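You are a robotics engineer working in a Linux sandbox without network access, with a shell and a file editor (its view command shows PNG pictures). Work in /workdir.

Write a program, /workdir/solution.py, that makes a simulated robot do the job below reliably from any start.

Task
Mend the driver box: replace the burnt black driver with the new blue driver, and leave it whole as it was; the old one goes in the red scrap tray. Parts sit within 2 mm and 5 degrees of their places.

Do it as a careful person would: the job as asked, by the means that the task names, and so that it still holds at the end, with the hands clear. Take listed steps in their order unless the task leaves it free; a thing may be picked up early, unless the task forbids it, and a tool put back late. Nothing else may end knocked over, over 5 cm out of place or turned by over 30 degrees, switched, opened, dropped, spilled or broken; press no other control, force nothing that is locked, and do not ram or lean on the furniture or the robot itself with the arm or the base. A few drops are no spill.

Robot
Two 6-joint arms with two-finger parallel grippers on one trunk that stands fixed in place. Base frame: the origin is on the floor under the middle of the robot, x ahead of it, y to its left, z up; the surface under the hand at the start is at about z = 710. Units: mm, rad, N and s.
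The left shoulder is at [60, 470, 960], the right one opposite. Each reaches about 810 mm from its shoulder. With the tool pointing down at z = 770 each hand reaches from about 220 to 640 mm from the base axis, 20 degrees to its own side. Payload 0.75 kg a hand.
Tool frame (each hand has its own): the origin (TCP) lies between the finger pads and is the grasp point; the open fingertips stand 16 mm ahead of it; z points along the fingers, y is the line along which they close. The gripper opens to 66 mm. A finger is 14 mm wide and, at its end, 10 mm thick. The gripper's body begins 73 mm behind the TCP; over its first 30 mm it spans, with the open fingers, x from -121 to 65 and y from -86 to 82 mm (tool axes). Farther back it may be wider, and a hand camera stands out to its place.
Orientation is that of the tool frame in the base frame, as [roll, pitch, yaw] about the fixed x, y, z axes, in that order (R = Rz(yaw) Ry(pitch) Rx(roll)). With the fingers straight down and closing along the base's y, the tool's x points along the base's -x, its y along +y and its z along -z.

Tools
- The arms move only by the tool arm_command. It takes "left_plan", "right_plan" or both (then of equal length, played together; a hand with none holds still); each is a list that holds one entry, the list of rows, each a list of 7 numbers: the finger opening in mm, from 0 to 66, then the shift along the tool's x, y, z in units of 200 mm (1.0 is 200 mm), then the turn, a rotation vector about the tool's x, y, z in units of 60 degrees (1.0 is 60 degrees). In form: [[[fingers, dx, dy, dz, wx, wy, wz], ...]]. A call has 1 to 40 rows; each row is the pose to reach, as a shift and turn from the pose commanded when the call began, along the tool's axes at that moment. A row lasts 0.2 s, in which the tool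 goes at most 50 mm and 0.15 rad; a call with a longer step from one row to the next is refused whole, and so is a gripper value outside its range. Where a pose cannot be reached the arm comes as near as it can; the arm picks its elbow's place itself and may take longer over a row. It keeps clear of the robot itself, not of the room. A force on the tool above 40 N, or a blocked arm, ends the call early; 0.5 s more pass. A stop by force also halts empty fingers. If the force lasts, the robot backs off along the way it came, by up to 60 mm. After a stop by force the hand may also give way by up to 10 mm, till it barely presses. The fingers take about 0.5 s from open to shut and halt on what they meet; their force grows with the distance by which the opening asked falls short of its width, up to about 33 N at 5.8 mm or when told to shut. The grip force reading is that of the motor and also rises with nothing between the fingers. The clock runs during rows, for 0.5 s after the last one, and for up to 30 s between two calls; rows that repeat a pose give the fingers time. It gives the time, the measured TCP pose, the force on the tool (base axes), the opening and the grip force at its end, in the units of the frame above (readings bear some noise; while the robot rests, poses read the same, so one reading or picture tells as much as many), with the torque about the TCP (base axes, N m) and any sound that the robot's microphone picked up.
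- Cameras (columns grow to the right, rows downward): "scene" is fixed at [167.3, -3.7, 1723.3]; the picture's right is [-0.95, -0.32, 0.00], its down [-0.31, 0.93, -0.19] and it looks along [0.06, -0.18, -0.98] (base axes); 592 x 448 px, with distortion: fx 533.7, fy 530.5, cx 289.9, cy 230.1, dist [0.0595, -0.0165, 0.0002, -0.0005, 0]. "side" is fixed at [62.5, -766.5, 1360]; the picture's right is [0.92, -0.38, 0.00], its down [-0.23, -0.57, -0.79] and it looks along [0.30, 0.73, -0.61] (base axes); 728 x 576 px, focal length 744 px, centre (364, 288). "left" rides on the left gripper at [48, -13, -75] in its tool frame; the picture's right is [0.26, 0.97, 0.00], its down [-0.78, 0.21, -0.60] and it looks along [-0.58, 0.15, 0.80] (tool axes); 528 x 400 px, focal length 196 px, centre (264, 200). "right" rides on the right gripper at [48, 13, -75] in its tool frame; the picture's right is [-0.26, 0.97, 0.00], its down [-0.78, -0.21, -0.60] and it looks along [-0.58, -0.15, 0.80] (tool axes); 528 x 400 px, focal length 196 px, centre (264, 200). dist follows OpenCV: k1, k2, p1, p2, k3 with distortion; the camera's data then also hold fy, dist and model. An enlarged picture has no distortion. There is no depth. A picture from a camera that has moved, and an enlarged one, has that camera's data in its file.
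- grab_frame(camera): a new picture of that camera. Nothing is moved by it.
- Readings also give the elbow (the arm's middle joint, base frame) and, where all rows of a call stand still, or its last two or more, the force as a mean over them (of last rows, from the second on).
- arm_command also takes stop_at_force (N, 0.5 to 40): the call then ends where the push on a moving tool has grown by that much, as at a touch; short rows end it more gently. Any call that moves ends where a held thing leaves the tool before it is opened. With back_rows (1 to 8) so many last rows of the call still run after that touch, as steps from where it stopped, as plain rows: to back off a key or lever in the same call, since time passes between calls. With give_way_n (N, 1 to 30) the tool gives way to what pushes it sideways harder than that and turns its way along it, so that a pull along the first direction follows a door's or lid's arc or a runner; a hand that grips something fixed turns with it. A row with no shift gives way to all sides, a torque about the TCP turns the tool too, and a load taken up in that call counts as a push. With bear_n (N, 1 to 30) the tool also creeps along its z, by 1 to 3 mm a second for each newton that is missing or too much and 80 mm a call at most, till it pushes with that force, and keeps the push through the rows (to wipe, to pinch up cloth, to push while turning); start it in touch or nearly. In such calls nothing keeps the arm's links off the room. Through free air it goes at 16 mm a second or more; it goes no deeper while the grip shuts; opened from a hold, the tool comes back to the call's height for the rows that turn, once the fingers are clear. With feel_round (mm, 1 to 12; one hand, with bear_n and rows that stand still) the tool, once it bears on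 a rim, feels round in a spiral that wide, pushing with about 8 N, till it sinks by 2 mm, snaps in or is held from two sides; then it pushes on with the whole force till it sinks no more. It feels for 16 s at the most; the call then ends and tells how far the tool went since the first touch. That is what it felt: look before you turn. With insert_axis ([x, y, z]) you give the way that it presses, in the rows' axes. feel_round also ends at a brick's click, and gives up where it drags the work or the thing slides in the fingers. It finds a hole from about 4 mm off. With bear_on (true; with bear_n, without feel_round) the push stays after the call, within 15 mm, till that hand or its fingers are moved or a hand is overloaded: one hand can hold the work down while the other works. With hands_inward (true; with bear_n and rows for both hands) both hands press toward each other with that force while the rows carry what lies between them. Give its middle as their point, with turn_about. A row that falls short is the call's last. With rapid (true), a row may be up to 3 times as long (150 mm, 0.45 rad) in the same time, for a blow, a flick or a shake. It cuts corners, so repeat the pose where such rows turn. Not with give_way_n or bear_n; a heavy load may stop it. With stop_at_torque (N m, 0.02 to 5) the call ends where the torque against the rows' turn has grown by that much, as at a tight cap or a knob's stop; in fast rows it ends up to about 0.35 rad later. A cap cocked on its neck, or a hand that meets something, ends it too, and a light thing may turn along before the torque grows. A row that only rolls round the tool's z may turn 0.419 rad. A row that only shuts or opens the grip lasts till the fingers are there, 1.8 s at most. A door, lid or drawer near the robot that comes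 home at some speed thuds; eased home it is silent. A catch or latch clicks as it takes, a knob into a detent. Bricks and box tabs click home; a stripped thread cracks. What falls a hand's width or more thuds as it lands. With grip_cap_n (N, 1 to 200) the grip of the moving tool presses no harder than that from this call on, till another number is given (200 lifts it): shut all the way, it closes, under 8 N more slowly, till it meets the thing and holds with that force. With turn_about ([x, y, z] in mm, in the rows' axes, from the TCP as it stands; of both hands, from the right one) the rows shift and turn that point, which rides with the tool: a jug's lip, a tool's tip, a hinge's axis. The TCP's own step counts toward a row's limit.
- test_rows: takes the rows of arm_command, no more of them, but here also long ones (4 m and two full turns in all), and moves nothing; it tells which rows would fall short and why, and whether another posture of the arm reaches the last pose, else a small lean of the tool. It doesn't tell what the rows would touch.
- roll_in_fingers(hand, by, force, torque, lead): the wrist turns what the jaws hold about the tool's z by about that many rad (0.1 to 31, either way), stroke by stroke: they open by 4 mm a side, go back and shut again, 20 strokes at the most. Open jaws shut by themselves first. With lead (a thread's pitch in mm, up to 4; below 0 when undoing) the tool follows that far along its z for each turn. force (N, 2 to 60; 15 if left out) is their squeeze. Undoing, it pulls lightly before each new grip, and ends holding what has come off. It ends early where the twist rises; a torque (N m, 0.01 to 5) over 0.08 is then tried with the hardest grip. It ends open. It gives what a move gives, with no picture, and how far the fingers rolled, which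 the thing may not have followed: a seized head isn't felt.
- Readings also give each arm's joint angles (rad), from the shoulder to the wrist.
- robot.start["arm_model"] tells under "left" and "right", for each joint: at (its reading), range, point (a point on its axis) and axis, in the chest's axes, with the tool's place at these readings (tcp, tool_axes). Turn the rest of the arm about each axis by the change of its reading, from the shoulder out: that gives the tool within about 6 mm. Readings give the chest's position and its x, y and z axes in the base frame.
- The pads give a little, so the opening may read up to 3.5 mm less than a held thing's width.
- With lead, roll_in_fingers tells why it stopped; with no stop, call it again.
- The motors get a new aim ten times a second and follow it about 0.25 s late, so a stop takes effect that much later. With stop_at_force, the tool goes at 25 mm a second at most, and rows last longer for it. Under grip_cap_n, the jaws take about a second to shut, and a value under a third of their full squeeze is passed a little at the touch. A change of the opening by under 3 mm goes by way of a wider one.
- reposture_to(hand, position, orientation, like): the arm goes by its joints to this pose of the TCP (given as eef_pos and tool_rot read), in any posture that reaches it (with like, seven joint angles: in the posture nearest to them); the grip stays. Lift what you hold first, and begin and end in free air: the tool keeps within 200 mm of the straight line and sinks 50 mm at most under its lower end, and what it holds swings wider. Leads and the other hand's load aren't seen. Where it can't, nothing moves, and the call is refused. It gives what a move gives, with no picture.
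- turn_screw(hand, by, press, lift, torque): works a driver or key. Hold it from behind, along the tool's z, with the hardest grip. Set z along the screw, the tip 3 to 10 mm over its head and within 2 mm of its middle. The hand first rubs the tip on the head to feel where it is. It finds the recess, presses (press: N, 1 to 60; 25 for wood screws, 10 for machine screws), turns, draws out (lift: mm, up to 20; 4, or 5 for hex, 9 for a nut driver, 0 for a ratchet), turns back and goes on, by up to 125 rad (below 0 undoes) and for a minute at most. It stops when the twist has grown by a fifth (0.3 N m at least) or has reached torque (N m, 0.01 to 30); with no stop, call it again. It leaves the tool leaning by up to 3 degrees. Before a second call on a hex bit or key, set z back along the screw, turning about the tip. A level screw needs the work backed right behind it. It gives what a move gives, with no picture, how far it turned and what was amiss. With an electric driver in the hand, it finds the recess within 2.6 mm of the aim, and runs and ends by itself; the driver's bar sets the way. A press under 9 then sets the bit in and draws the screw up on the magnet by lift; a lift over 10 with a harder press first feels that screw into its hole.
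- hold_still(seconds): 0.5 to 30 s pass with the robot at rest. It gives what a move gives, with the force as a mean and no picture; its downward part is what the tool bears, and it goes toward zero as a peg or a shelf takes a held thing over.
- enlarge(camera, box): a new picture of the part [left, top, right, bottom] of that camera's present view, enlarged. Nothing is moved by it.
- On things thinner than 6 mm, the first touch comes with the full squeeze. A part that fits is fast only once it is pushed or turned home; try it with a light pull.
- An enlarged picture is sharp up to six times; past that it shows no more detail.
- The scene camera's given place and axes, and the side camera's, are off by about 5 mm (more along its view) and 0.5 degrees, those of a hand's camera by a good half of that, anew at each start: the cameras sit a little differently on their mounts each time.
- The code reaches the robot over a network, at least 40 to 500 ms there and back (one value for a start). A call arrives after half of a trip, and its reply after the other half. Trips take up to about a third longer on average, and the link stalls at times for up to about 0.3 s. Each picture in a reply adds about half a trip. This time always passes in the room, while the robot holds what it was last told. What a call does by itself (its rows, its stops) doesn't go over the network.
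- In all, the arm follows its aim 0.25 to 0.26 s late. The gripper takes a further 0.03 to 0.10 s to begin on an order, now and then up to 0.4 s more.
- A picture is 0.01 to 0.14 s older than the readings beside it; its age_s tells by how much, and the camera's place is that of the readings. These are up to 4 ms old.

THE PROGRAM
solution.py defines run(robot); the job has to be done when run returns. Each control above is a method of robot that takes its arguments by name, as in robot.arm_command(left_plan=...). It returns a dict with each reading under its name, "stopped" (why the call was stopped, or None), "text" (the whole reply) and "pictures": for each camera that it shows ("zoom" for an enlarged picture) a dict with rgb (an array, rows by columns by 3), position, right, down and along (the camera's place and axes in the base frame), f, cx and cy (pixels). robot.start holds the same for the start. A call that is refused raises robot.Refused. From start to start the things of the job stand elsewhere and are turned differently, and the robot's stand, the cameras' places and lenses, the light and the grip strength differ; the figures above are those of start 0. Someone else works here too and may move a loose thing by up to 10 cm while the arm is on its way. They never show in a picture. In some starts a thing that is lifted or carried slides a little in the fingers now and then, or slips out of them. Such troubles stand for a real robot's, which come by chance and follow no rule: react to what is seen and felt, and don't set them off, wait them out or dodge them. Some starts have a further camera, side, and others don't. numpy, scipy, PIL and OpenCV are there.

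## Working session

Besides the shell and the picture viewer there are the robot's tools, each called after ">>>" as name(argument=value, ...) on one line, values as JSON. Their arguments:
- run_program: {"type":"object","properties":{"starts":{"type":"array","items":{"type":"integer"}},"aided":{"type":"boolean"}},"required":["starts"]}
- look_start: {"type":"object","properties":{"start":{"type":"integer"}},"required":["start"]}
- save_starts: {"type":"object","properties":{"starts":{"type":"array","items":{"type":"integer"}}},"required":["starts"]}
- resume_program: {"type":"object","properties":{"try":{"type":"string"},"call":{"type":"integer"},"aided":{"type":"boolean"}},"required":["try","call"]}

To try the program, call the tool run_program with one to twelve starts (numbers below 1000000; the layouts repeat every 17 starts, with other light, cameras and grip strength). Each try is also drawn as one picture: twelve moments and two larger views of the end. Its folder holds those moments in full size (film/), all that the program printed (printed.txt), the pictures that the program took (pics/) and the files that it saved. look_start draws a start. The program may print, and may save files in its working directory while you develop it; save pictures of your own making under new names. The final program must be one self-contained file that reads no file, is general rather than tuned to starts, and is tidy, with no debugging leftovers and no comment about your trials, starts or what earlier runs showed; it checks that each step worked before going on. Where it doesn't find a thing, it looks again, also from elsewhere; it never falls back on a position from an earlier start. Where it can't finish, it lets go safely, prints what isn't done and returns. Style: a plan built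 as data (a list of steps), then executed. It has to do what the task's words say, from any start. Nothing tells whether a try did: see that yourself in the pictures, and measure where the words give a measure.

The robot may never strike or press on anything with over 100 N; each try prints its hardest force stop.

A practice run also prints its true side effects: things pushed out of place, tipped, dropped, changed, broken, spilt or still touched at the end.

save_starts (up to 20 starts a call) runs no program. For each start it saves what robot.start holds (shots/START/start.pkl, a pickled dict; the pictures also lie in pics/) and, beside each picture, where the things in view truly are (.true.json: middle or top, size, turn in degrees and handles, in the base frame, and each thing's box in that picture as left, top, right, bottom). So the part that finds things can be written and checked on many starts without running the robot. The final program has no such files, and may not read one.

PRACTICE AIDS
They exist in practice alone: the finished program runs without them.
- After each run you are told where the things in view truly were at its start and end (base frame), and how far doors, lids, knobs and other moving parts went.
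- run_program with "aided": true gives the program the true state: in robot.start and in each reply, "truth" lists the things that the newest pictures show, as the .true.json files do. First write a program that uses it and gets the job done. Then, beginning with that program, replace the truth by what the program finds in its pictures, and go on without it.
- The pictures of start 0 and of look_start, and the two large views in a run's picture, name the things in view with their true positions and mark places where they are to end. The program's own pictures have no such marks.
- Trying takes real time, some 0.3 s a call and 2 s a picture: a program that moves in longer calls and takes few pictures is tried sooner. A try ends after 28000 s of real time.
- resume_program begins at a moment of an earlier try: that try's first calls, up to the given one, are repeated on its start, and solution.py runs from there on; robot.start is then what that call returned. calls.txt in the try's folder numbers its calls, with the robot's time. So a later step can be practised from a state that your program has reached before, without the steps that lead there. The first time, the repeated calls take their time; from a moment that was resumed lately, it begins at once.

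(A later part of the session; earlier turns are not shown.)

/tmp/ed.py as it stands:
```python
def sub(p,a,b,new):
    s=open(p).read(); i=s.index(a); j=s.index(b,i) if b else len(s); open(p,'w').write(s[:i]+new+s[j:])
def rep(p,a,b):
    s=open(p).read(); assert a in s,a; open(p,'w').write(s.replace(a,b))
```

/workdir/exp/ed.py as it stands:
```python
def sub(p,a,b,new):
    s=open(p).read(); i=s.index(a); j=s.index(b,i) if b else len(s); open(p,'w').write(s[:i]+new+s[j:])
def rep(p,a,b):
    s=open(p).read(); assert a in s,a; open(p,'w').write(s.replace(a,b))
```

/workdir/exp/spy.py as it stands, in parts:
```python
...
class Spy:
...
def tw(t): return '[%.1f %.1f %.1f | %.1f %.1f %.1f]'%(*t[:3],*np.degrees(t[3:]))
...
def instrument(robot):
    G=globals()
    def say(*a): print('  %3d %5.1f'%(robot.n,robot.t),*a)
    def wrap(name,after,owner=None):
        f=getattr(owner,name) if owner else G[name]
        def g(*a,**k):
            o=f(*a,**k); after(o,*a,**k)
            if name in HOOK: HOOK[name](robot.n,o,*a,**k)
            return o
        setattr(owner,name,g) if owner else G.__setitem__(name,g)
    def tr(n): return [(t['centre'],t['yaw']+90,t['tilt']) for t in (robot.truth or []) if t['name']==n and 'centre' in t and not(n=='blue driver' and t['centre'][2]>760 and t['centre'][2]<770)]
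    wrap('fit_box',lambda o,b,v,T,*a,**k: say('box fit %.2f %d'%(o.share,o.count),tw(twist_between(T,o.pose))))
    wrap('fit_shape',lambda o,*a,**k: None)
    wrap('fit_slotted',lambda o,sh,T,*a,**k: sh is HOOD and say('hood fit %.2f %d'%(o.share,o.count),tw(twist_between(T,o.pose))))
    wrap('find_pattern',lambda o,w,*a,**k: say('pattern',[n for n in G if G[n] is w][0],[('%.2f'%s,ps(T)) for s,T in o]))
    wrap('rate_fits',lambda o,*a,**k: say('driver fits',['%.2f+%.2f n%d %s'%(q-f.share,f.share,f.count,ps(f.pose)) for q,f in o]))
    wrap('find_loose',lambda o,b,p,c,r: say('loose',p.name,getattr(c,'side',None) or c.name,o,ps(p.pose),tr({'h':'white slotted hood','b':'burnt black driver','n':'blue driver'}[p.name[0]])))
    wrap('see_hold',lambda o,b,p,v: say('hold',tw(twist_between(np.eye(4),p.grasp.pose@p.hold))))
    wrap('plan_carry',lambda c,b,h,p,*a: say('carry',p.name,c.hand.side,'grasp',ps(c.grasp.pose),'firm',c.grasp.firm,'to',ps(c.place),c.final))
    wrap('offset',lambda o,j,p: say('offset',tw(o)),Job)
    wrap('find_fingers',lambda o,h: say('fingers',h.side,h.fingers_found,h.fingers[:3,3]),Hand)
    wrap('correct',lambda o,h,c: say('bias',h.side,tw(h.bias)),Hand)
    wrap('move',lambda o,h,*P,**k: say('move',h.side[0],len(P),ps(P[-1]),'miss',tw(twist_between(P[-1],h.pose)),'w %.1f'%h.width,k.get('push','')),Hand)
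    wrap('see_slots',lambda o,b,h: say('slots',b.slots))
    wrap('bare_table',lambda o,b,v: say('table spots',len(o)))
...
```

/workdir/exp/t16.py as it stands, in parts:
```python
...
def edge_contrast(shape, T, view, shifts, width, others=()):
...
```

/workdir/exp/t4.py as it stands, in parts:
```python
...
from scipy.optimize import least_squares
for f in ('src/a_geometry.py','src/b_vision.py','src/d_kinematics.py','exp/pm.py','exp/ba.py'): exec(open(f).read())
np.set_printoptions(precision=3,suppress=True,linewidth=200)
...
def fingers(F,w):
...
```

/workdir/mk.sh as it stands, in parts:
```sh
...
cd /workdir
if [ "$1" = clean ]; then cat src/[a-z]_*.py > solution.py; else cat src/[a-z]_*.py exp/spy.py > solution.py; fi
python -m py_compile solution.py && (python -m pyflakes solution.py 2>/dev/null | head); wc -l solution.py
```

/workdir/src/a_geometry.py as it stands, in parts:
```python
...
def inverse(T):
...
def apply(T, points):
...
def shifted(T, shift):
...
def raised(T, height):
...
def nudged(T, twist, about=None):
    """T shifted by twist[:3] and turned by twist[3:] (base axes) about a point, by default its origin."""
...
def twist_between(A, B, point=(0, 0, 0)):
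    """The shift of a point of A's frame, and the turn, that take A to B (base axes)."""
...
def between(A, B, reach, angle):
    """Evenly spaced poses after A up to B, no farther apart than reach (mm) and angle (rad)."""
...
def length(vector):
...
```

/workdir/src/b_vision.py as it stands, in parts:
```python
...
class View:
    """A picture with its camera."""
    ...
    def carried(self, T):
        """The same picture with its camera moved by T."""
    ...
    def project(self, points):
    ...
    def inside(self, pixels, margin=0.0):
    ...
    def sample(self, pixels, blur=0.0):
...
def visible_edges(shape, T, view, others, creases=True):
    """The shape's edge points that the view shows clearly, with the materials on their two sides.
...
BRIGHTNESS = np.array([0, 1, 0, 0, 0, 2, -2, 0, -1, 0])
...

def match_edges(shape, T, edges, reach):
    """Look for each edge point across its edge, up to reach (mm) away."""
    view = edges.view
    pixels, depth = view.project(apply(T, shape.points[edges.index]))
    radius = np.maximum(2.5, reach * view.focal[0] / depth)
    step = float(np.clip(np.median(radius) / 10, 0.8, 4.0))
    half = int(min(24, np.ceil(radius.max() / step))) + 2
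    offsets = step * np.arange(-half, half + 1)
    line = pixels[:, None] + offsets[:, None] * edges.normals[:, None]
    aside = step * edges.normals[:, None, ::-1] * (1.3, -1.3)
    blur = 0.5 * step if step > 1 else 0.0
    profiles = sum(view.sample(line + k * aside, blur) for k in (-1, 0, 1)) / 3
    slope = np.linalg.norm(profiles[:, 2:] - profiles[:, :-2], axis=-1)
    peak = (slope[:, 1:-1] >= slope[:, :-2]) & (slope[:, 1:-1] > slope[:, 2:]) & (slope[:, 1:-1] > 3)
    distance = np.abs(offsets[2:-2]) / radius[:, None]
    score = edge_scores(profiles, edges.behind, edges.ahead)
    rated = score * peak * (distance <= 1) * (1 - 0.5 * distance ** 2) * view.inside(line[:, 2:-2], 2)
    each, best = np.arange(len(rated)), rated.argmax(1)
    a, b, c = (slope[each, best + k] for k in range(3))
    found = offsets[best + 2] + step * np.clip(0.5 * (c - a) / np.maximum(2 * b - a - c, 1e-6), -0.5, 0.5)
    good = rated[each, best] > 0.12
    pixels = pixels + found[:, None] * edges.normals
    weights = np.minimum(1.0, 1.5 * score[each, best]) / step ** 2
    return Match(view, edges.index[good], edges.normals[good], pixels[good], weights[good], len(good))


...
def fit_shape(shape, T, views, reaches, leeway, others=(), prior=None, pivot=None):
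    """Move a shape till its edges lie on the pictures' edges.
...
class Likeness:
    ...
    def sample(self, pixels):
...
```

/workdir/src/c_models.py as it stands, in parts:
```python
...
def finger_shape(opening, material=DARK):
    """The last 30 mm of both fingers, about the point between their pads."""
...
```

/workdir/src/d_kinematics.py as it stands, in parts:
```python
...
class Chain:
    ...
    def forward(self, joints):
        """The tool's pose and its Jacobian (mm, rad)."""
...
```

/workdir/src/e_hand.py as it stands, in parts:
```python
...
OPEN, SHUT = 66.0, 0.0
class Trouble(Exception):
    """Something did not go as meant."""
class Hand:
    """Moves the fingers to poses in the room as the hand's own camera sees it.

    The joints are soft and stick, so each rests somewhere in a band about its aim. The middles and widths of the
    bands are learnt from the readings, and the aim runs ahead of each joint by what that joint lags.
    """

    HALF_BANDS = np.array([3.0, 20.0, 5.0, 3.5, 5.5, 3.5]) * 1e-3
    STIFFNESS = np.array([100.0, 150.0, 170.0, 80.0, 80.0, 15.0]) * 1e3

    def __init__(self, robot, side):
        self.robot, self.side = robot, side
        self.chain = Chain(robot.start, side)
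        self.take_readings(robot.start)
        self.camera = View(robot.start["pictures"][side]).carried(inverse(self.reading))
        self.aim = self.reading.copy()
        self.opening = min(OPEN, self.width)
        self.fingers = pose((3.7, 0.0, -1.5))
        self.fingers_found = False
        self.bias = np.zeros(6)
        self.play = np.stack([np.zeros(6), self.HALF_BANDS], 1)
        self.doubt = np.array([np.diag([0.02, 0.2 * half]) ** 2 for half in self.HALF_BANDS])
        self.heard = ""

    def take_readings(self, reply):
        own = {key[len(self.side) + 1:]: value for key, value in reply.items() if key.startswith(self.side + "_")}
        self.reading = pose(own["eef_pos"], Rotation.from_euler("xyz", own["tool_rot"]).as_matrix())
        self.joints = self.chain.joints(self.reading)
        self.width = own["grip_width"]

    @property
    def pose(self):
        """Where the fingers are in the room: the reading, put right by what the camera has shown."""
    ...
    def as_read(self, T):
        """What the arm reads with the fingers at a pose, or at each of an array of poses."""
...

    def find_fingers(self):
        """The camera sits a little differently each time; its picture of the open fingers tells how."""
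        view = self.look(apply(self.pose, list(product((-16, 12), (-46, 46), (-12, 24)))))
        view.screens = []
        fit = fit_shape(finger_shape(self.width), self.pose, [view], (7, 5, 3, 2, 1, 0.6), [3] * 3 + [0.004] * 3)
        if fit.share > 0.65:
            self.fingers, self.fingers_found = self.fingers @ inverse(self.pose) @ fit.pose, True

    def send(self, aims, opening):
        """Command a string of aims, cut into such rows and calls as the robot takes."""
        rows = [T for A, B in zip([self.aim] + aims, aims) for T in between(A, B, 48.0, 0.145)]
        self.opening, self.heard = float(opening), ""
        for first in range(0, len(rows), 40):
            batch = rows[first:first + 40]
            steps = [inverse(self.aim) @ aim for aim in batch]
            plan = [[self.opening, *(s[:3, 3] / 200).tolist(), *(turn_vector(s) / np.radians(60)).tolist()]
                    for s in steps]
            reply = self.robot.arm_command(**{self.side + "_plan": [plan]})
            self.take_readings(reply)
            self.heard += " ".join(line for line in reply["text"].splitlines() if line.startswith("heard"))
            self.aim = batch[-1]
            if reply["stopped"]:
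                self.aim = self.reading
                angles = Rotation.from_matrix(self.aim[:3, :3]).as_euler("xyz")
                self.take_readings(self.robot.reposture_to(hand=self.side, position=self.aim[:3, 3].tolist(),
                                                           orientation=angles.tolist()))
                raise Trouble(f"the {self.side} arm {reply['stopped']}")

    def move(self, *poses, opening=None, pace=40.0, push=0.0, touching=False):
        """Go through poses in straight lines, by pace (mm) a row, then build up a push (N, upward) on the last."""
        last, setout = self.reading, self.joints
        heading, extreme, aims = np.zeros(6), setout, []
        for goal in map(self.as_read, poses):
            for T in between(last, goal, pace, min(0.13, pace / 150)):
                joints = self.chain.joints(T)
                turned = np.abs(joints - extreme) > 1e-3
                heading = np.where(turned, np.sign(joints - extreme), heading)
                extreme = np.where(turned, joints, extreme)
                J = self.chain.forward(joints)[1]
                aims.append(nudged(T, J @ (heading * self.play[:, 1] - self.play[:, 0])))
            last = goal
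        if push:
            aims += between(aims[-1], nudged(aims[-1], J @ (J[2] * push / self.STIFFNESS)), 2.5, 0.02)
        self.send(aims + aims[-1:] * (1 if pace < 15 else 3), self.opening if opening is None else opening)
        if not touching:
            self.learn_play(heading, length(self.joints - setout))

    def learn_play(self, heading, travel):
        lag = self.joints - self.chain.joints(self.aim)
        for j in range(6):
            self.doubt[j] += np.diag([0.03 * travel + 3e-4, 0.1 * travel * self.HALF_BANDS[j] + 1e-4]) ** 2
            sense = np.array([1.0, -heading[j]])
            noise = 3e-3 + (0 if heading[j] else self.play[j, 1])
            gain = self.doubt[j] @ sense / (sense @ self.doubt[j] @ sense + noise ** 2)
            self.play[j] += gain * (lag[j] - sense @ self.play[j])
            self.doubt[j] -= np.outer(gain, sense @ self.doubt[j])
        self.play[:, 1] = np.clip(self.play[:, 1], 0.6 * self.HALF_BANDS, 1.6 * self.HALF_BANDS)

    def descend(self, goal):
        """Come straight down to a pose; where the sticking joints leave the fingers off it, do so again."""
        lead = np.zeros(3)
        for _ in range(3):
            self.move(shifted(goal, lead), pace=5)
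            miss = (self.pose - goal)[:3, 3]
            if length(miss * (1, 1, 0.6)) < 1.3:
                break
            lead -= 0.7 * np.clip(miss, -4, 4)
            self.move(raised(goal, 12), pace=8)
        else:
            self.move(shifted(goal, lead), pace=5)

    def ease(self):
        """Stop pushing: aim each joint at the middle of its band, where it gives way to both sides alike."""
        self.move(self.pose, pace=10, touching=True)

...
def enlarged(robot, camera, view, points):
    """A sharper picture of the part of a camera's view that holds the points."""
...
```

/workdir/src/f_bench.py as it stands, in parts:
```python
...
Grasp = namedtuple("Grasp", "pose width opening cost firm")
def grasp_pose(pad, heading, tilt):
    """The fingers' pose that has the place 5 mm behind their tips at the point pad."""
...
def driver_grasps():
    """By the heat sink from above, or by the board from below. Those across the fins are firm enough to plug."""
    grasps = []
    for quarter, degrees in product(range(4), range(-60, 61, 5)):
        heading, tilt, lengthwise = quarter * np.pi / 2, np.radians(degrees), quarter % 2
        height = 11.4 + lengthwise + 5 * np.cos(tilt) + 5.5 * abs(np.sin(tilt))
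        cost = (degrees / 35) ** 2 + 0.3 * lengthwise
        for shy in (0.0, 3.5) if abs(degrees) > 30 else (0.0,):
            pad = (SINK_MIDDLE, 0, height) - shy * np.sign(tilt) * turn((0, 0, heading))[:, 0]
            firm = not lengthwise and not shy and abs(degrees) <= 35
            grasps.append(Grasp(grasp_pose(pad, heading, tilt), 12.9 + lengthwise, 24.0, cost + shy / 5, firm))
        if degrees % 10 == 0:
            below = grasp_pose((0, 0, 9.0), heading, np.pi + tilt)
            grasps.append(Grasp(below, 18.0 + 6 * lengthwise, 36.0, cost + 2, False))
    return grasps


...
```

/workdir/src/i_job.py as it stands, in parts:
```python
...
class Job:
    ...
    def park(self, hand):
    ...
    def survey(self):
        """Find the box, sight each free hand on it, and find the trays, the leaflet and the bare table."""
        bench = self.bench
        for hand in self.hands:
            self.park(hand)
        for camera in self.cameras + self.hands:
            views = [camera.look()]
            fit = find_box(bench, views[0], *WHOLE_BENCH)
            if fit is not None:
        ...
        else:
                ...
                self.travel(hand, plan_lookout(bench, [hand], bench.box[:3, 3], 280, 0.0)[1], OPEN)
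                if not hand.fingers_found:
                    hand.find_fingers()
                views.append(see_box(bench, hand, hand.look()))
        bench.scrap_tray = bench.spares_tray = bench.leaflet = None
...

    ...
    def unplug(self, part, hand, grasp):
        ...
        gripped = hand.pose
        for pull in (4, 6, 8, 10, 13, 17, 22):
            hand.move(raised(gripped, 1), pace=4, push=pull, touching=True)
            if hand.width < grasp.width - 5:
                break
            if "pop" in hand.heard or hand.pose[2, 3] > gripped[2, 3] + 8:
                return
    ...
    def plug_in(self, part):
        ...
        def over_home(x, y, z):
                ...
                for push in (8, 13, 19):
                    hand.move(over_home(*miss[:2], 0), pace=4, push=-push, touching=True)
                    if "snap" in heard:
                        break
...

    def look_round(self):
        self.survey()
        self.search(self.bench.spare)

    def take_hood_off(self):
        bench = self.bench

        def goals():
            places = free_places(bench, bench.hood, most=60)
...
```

View /tmp/m.png

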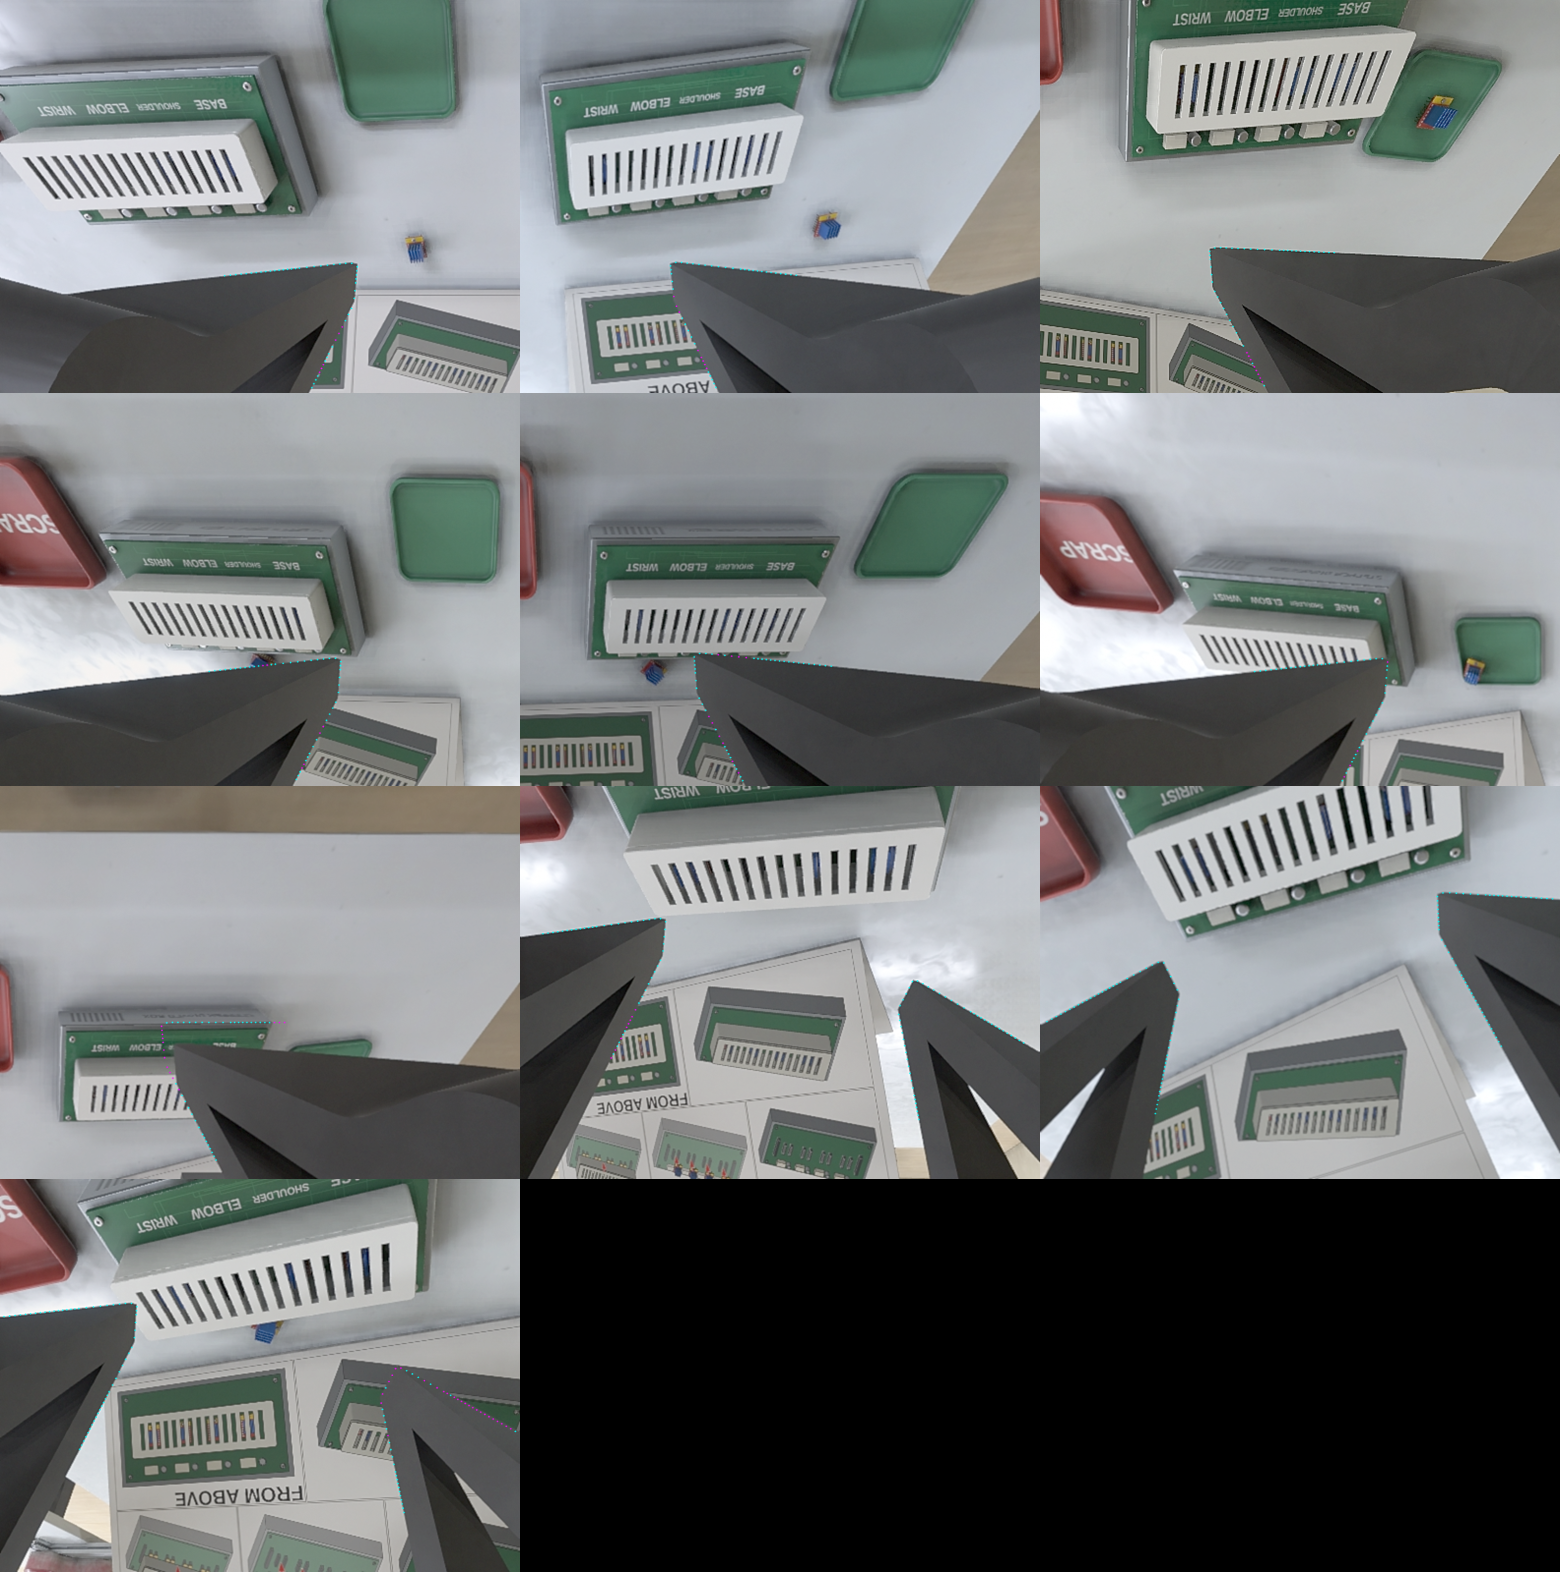

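```bash
cd /workdir && cat > /tmp/p.py <<'E'
exec(open('exp/ed.py').read())
rep('src/b_vision.py','''def match_edges(shape, T, edges, reach):''','''def edge_contrast(shape, T, view, shifts, width):
    """For each shift of a pose, how well (up to 1) the brightness steps across the shape's edges."""
    edges = visible_edges(shape, T, view, ())
    pixels, depth = view.project(apply(T, shape.points[edges.index]) + shifts[:, None])
    step = max(1.0, width * view.focal[0] / np.median(depth))
    behind, ahead = (view.sample(pixels + k * step * edges.normals, step / 2).mean(-1) + 12 for k in (-1, 1))
    order = np.sign(BRIGHTNESS[edges.ahead] - BRIGHTNESS[edges.behind])
    return (order * np.tanh(2 * np.log(ahead / behind)) * view.inside(pixels)).mean(1)


def match_edges(shape, T, edges, reach):''')
p='src/e_hand.py'
rep(p,'''        self.fingers = pose((3.7, 0.0, -1.5))
        self.fingers_found = False
''','''        self.fingers, self.finger_views = self.USUAL_FINGERS, []
''')
rep(p,'''    HALF_BANDS =''','''    USUAL_FINGERS = pose((3.7, 0.0, -1.5))
    HALF_BANDS =''')
rep(p,'''        self.width = own["grip_width"]
''','''        self.width, self.upthrust = own["grip_width"], own["ft_force"][2]
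''')
sub(p,'    def find_fingers','    def send','''    def find_fingers(self):
        """The camera sits a little differently each time; pictures of the open fingers before several
        backgrounds tell how. Each call adds one."""
        shape, usual = finger_shape(OPEN), self.USUAL_FINGERS
        outline = apply(self.reading @ usual, list(product((-18, 14), (-48, 48), (-12, 26))))
        picture = enlarged(self.robot, self.side, self.camera.carried(self.reading), outline)
        self.finger_views.append(View(picture).carried(inverse(self.reading)))
        shifts = np.array(list(product(np.arange(-10.0, 11.0), repeat=3)))
        contrast = sum(edge_contrast(shape, usual, view, shifts, 1.0) for view in self.finger_views)
        rough = shifted(usual, shifts[contrast.argmax()])
        fit = fit_shape(shape, rough, self.finger_views, (1.5, 1, 0.6, 0.6), [3] * 3 + [0.003] * 3)
        if fit.share > 0.7:
            self.fingers = fit.pose

''')
sub(p,'    def move(','    def learn_play','''    def aim_for(self, reading, heading, force=0.0):
        """The aim that brings the joints, each moving one way (heading), to a reading against a downward force."""
        J = self.chain.forward(self.chain.joints(reading))[1]
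        return nudged(reading, J @ (heading * self.play[:, 1] - self.play[:, 0] + J[2] * force / self.STIFFNESS))

    def move(self, *poses, opening=None, pace=40.0, touching=False):
        """Go through poses in straight lines, by pace (mm) a row."""
        last, setout, upthrust = self.reading, self.joints, self.upthrust
        heading, extreme, aims = np.zeros(6), setout, []
        for goal in map(self.as_read, poses):
            for T in between(last, goal, pace, min(0.13, pace / 150)):
                joints = self.chain.joints(T)
                turned = np.abs(joints - extreme) > 1e-3
                heading = np.where(turned, np.sign(joints - extreme), heading)
                extreme = np.where(turned, joints, extreme)
                aims.append(self.aim_for(T, heading))
            last = goal
        self.send(aims + aims[-1:] * (1 if pace < 15 else 3), self.opening if opening is None else opening)
        if not touching and self.upthrust < max(upthrust, 3) + 4:
            self.learn_play(heading, length(self.joints - setout))

    def push(self, goal, force):
        """Slowly build up a force (N, upward) on what holds the fingers at or short of a pose."""
        reading = self.as_read(goal)
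        heading = np.clip((self.chain.joints(raised(reading, np.sign(force))) - self.chain.joints(reading)) / 3e-4, -1, 1)
        aims = between(self.aim, self.aim_for(reading, heading, force), 2.5, 0.02)
        self.send(aims + aims[-1:], self.opening)

''')
sub(p,'    def descend','    def ease','''    def descend(self, goal):
        """Come straight down to a pose, again if the sticking joints leave the fingers off it."""
        lead, free = np.zeros(3), max(self.upthrust, 1.5)
        for attempt in range(4):
            if attempt:
                self.move(raised(goal, 14), pace=8)
            self.move(shifted(goal, lead), pace=5)
            miss = (self.pose - goal)[:3, 3]
            if self.upthrust > free + 5:
                self.move(raised(goal, 40), pace=10, touching=True)
                raise Trouble(f"the {self.side} fingers meet something on their way down")
            if length(miss * (1, 1, 0.6)) < 1.5:
                return
            lead = np.clip(lead - 0.7 * miss, -3, 3)

''')
p='src/f_bench.py'
rep(p,'height = 11.4 + lengthwise + 5 * np.cos(tilt) + 5.5 * abs(np.sin(tilt))','height = 13.5 + 5 * np.cos(tilt) + 4 * abs(np.sin(tilt))')
rep(p,'''            grasps.append(Grasp(grasp_pose(pad, heading, tilt), 12.9 + lengthwise, 24.0, cost + shy / 5, firm))''','''            width, opening = (13.8, 28.0) if lengthwise else (12.9, 24.0)
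            grasps.append(Grasp(grasp_pose(pad, heading, tilt), width, opening, cost + shy / 5, firm))''')
p='src/i_job.py'
rep(p,'''                if not hand.fingers_found:
                    hand.find_fingers()
''','''                if len(hand.finger_views) < 3:
                    hand.find_fingers()
''')
rep(p,'''    def look_round(self):
        self.survey()
''','''    def look_round(self):
        for hand in self.hands:
            if not hand.finger_views:
                hand.find_fingers()
                self.park(hand)
                hand.find_fingers()
        self.survey()
''')
rep(p,'''        for pull in (4, 6, 8, 10, 13, 17, 22):
            hand.move(raised(gripped, 1), pace=4, push=pull, touching=True)
''','''        for pull in (4, 7, 10, 13, 17, 22):
            hand.push(gripped, pull)
''')
rep(p,'''hand.pose[2, 3] > gripped[2, 3] + 8:''','''hand.pose[2, 3] > gripped[2, 3] + 6:''')
rep(p,'''                    hand.move(over_home(*miss[:2], 0), pace=4, push=-push, touching=True)
''','''                    hand.push(over_home(*miss[:2], 0), -push)
''')
rep('exp/spy.py','''say('fingers',h.side,h.fingers_found,h.fingers[:3,3])''','''say('fingers',h.side,h.fingers[:3,3])''')
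rep('exp/spy.py','''    wrap('fit_shape',lambda o,*a,**k: None)''','''    wrap('fit_shape',lambda o,sh,T,v,r,*a,**k: r==(1.5,1,.6,.6) and say('finger fit %.2f %d'%(o.share,o.count)))
    wrap('push',lambda o,h,G,f: say('push',f,'miss',tw(twist_between(G,h.pose)),'w %.1f Fz %.1f'%(h.width,h.upthrust)),Hand)''')
rep('exp/spy.py',"""'w %.1f'%h.width,k.get('push',''))""","""'w %.1f Fz %.1f'%(h.width,h.upthrust))""")
E
python /tmp/p.py && ./mk.sh && cat exp/t12.py && timeout 550 python exp/t12.py
```

```text
1730 solution.py
exec(open('exp/ld.py').read())
import json
def tru(s):
    T={}
    for f in glob.glob(f'shots/{s}/pics/*.true.json')+glob.glob(f'shots/{s+17}/pics/*.true.json')+glob.glob(f'shots/{s+34}/pics/*.true.json'):
        for t in json.load(open(f))['things']:
            if 'centre' in t and not(t['name']=='blue driver' and t['centre'][2]>750): T[t['name']]=t
    return T
class R: pass
def world(s):
    t=tru(s); r=R(); r.start=pickle.load(open(f'shots/{s}/start.pkl','rb')); H=[Hand(r,k) for k in ('left','right')]; B=Bench()
    P=lambda n,z:flat_pose(*t[n]['centre'][:2],z,np.radians(t[n]['yaw']+90))
    B.box=P('stepper driver box',752); B.scrap_tray=P('red scrap tray',710); B.spares_tray=P('green spares tray',710)
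    B.leaflet=P('leaflet',710)@pose((-96,0,0)) if 'leaflet' in t else (flat_pose(610,-30,710,-.15) if s%17==6 else flat_pose(t['blue driver']['centre'][0]+50,0,710))
    B.spare.pose=P('blue driver',t['blue driver']['foot_top_z'][0])
    if s%17==6: B.spare.pose=flat_pose(548,242,710,np.radians(92))@LYING[0]
    bx,by=B.box[:2,3]; B.table=np.array([(x,y) for x in np.arange(220,620,35.) for y in np.arange(-455,456,35.) if x>bx-165 and abs(y-by+40)<365])
    return B,H,t
def desc(c): 
    T=c.place@c.grasp.pose; g=c.grasp.pose
    return '%s head %4.0f tilt %3.0f firm %d -> %s yaw %4.0f up %.1f final %d'%(c.hand.side[0],np.degrees(np.arctan2(g[1,1],g[0,1]))-90,np.degrees(np.arcsin(g[2,0])),c.grasp.firm,np.round(c.place[:2,3]),np.degrees(yaw_of(c.place)),c.place[2,2],c.final)
if __name__=='__main__':
  for s in range(17):
    B,H,t=world(s); t0=time.time(); print('start',s,'leaflet' in t)
    def do(p,goals,costs=0,plug=False):
        for i in range(4):
            try: c=plan_carry(B,H,p,goals,costs,plug)
            except Trouble as e: print('   ',e); return
            print('   ',p.name[:5],desc(c)); p.plugged=False; p.pose=c.place
            if c.final: return
    g=free_places(B,B.hood,most=60); d=np.array([length(T[:2,3]-B.spare.pose[:2,3]) for T in g]); 
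    do(B.hood,g,np.maximum(0,190-d)/40+np.array([length(T[:2,3]-B.box[:2,3])/300+max(0,170-abs(T[1,3]))/100 for T in g]))
    B.slots=('good',None,'good','good'); B.burnt.home=B.spare.home=pose((0,-19,3)); B.burnt.plugged=True
    do(B.burnt,[B.scrap_tray@flat_pose(x,y,4,a) for x in (-12,0,12) for y in (-15,0,15) for a in np.radians(range(0,360,30))])
    do(B.spare,[B.box@B.spare.home],0,True); B.spare.plugged=True
    do(B.hood,[B.box,B.box@flat_pose(0,0,0,np.pi)],0,True); print('    %.1fs'%(time.time()-t0))
start 0 True
    hood r head   90 tilt   0 firm 1 -> [ 395. -245.] yaw  -30 up 1.0 final 1
    burnt r head    0 tilt  10 firm 1 -> [ 267. -245.] yaw   30 up 1.0 final 1
    new d l head    0 tilt -15 firm 1 -> [305. -79.] yaw    0 up 1.0 final 1
    hood r head   90 tilt   0 firm 1 -> [305. -60.] yaw    0 up 1.0 final 1
    1.1s
start 1 False
    hood r head  -90 tilt  10 firm 1 -> [ 535. -280.] yaw    0 up 1.0 final 1
    burnt r head -180 tilt   5 firm 1 -> [ 393. -275.] yaw -150 up 1.0 final 1
    new d r head    0 tilt  20 firm 1 -> [325. -70.] yaw  120 up 1.0 final 0
    new d r head -180 tilt   5 firm 1 -> [455. -79.] yaw    0 up 1.0 final 1
    hood r head  -90 tilt  10 firm 1 -> [455. -60.] yaw    0 up 1.0 final 1
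    1.9s
start 2 True
    hood l head   90 tilt   5 firm 1 -> [430. 175.] yaw -150 up 1.0 final 1
    burnt r head -180 tilt   5 firm 1 -> [ 293. -195.] yaw -150 up 1.0 final 1
    new d r head    0 tilt   0 firm 1 -> [355. -29.] yaw    0 up 1.0 final 1
    hood l head   90 tilt   5 firm 1 -> [355. -10.] yaw    0 up 1.0 final 1
    0.9s
start 3 True
    hood r head   90 tilt -10 firm 1 -> [ 360. -175.] yaw  180 up 1.0 final 1
    burnt r head -180 tilt   5 firm 1 -> [ 267. -145.] yaw  180 up 1.0 final 1
    new d l head -180 tilt -10 firm 1 -> [305.  21.] yaw    0 up 1.0 final 1
    hood r head   90 tilt -10 firm 1 -> [305.  40.] yaw    0 up 1.0 final 1
    0.8s
start 4 True
    hood r head   90 tilt   0 firm 1 -> [ 395. -175.] yaw  -30 up 1.0 final 1
    burnt r head    0 tilt   5 firm 1 -> [ 267. -195.] yaw   30 up 1.0 final 1
    new d l head -180 tilt   0 firm 1 -> [305. -29.] yaw    0 up 1.0 final 1
    hood r head   90 tilt   0 firm 1 -> [305. -10.] yaw    0 up 1.0 final 1
    0.8s
start 5 True
    hood r head  -90 tilt   0 firm 1 -> [ 500. -210.] yaw    0 up 1.0 final 1
    burnt r head -180 tilt   5 firm 1 -> [ 343. -245.] yaw -150 up 1.0 final 1
    new d l head    0 tilt   0 firm 1 -> [290.   0.] yaw    0 up 1.0 final 0
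    new d r head    0 tilt   0 firm 1 -> [405. -79.] yaw    0 up 1.0 final 1
    hood r head  -90 tilt   0 firm 1 -> [405. -60.] yaw    0 up 1.0 final 1
    2.1s
start 6 False
    hood l head   90 tilt  15 firm 1 -> [325. 175.] yaw  180 up 1.0 final 1
    burnt r head -180 tilt  30 firm 1 -> [ 393. -175.] yaw  180 up 1.0 final 1
    new d l head  -90 tilt -60 firm 0 -> [528. 163.] yaw  150 up -0.2 final 0
    new d l head   90 tilt  45 firm 0 -> [570. 140.] yaw    0 up 1.0 final 0
    new d l head    0 tilt -20 firm 1 -> [455.  21.] yaw    0 up 1.0 final 1
    hood l head   90 tilt  10 firm 1 -> [455.  40.] yaw    0 up 1.0 final 1
    3.8s
start 7 True
    hood r head  -90 tilt   0 firm 1 -> [ 465. -280.] yaw    0 up 1.0 final 1
    burnt r head -180 tilt   5 firm 1 -> [ 343. -245.] yaw -150 up 1.0 final 1
    new d r head  -90 tilt  -5 firm 0 -> [290. -70.] yaw   60 up 1.0 final 0
    new d r head    0 tilt   5 firm 1 -> [405. -79.] yaw    0 up 1.0 final 1
    hood r head  -90 tilt   0 firm 1 -> [405. -60.] yaw    0 up 1.0 final 1
    2.0s
start 8 True
    hood r head  -90 tilt  10 firm 1 -> [ 570. -245.] yaw  -30 up 1.0 final 1
    burnt r head -180 tilt   5 firm 1 -> [ 393. -275.] yaw -150 up 1.0 final 1
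    new d r head -180 tilt  25 firm 1 -> [455. -79.] yaw    0 up 1.0 final 1
    hood r head  -90 tilt  10 firm 1 -> [455. -60.] yaw    0 up 1.0 final 1
    1.3s
start 9 True
    hood r head  -90 tilt  10 firm 1 -> [ 570. -245.] yaw  -30 up 1.0 final 1
    burnt r head -180 tilt   5 firm 1 -> [ 393. -275.] yaw -150 up 1.0 final 1
    new d l head    0 tilt -10 firm 1 -> [325. -35.] yaw  -60 up 1.0 final 0
    new d r head -180 tilt   5 firm 1 -> [455. -79.] yaw    0 up 1.0 final 1
    hood r head  -90 tilt  10 firm 1 -> [455. -60.] yaw    0 up 1.0 final 1
    1.8s
start 10 True
    hood l head   90 tilt  10 firm 1 -> [360. 385.] yaw  -90 up 1.0 final 1
    burnt l head    0 tilt -25 firm 1 -> [343. -95.] yaw  -60 up 1.0 final 1
    new d l head -180 tilt   0 firm 1 -> [405.  71.] yaw    0 up 1.0 final 1
    hood l head   90 tilt   5 firm 1 -> [405.  90.] yaw    0 up 1.0 final 1
    0.8s
start 11 True
    hood l head   90 tilt  25 firm 1 -> [500. 210.] yaw    0 up 1.0 final 1
    burnt r head -180 tilt  15 firm 1 -> [ 393. -225.] yaw -150 up 1.0 final 1
    new d r head    0 tilt -10 firm 1 -> [455. -29.] yaw    0 up 1.0 final 1
    hood l head   90 tilt  20 firm 1 -> [455. -10.] yaw    0 up 1.0 final 1
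    0.7s
start 12 True
    hood r head  -90 tilt  15 firm 1 -> [ 430. -175.] yaw  180 up 1.0 final 1
    burnt r head -180 tilt  10 firm 1 -> [ 293. -175.] yaw -150 up 1.0 final 1
    new d l head -180 tilt   0 firm 1 -> [355.  21.] yaw    0 up 1.0 final 1
    hood r head  -90 tilt  10 firm 1 -> [355.  40.] yaw    0 up 1.0 final 1
    0.8s
start 13 False
    hood r head   90 tilt  -5 firm 1 -> [ 570. -280.] yaw  -90 up 1.0 final 1
    burnt r head    0 tilt   0 firm 1 -> [ 417. -295.] yaw   30 up 1.0 final 1
    new d l head -180 tilt -30 firm 1 -> [325. -35.] yaw  180 up 1.0 final 0
    new d r head -180 tilt   0 firm 1 -> [ 455. -129.] yaw    0 up 1.0 final 1
    hood r head   90 tilt  -5 firm 1 -> [ 455. -110.] yaw    0 up 1.0 final 1
    1.7s
start 14 True
    hood r head  -90 tilt   0 firm 1 -> [ 500. -210.] yaw  180 up 1.0 final 1
    burnt r head -180 tilt   5 firm 1 -> [ 343. -245.] yaw -150 up 1.0 final 1
    new d l head -180 tilt   0 firm 1 -> [290.   0.] yaw -150 up 1.0 final 0
    new d r head -180 tilt   0 firm 1 -> [405. -79.] yaw    0 up 1.0 final 1
    hood r head  -90 tilt   0 firm 1 -> [405. -60.] yaw    0 up 1.0 final 1
    1.6s
start 15 True
    hood r head   90 tilt   5 firm 1 -> [ 465. -210.] yaw   90 up 1.0 final 1
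    burnt r head    0 tilt   5 firm 1 -> [ 317. -245.] yaw   30 up 1.0 final 1
    new d l head    0 tilt -25 firm 1 -> [355. -79.] yaw    0 up 1.0 final 1
    hood r head   90 tilt   5 firm 1 -> [355. -60.] yaw    0 up 1.0 final 1
    1.0s
start 16 True
    hood r head   90 tilt   0 firm 1 -> [ 430. -175.] yaw    0 up 1.0 final 1
    burnt r head    0 tilt  10 firm 1 -> [ 267. -245.] yaw   30 up 1.0 final 1
    new d l head    0 tilt -15 firm 1 -> [305. -79.] yaw    0 up 1.0 final 1
    hood r head   90 tilt   0 firm 1 -> [305. -60.] yaw    0 up 1.0 final 1
    0.9s
```

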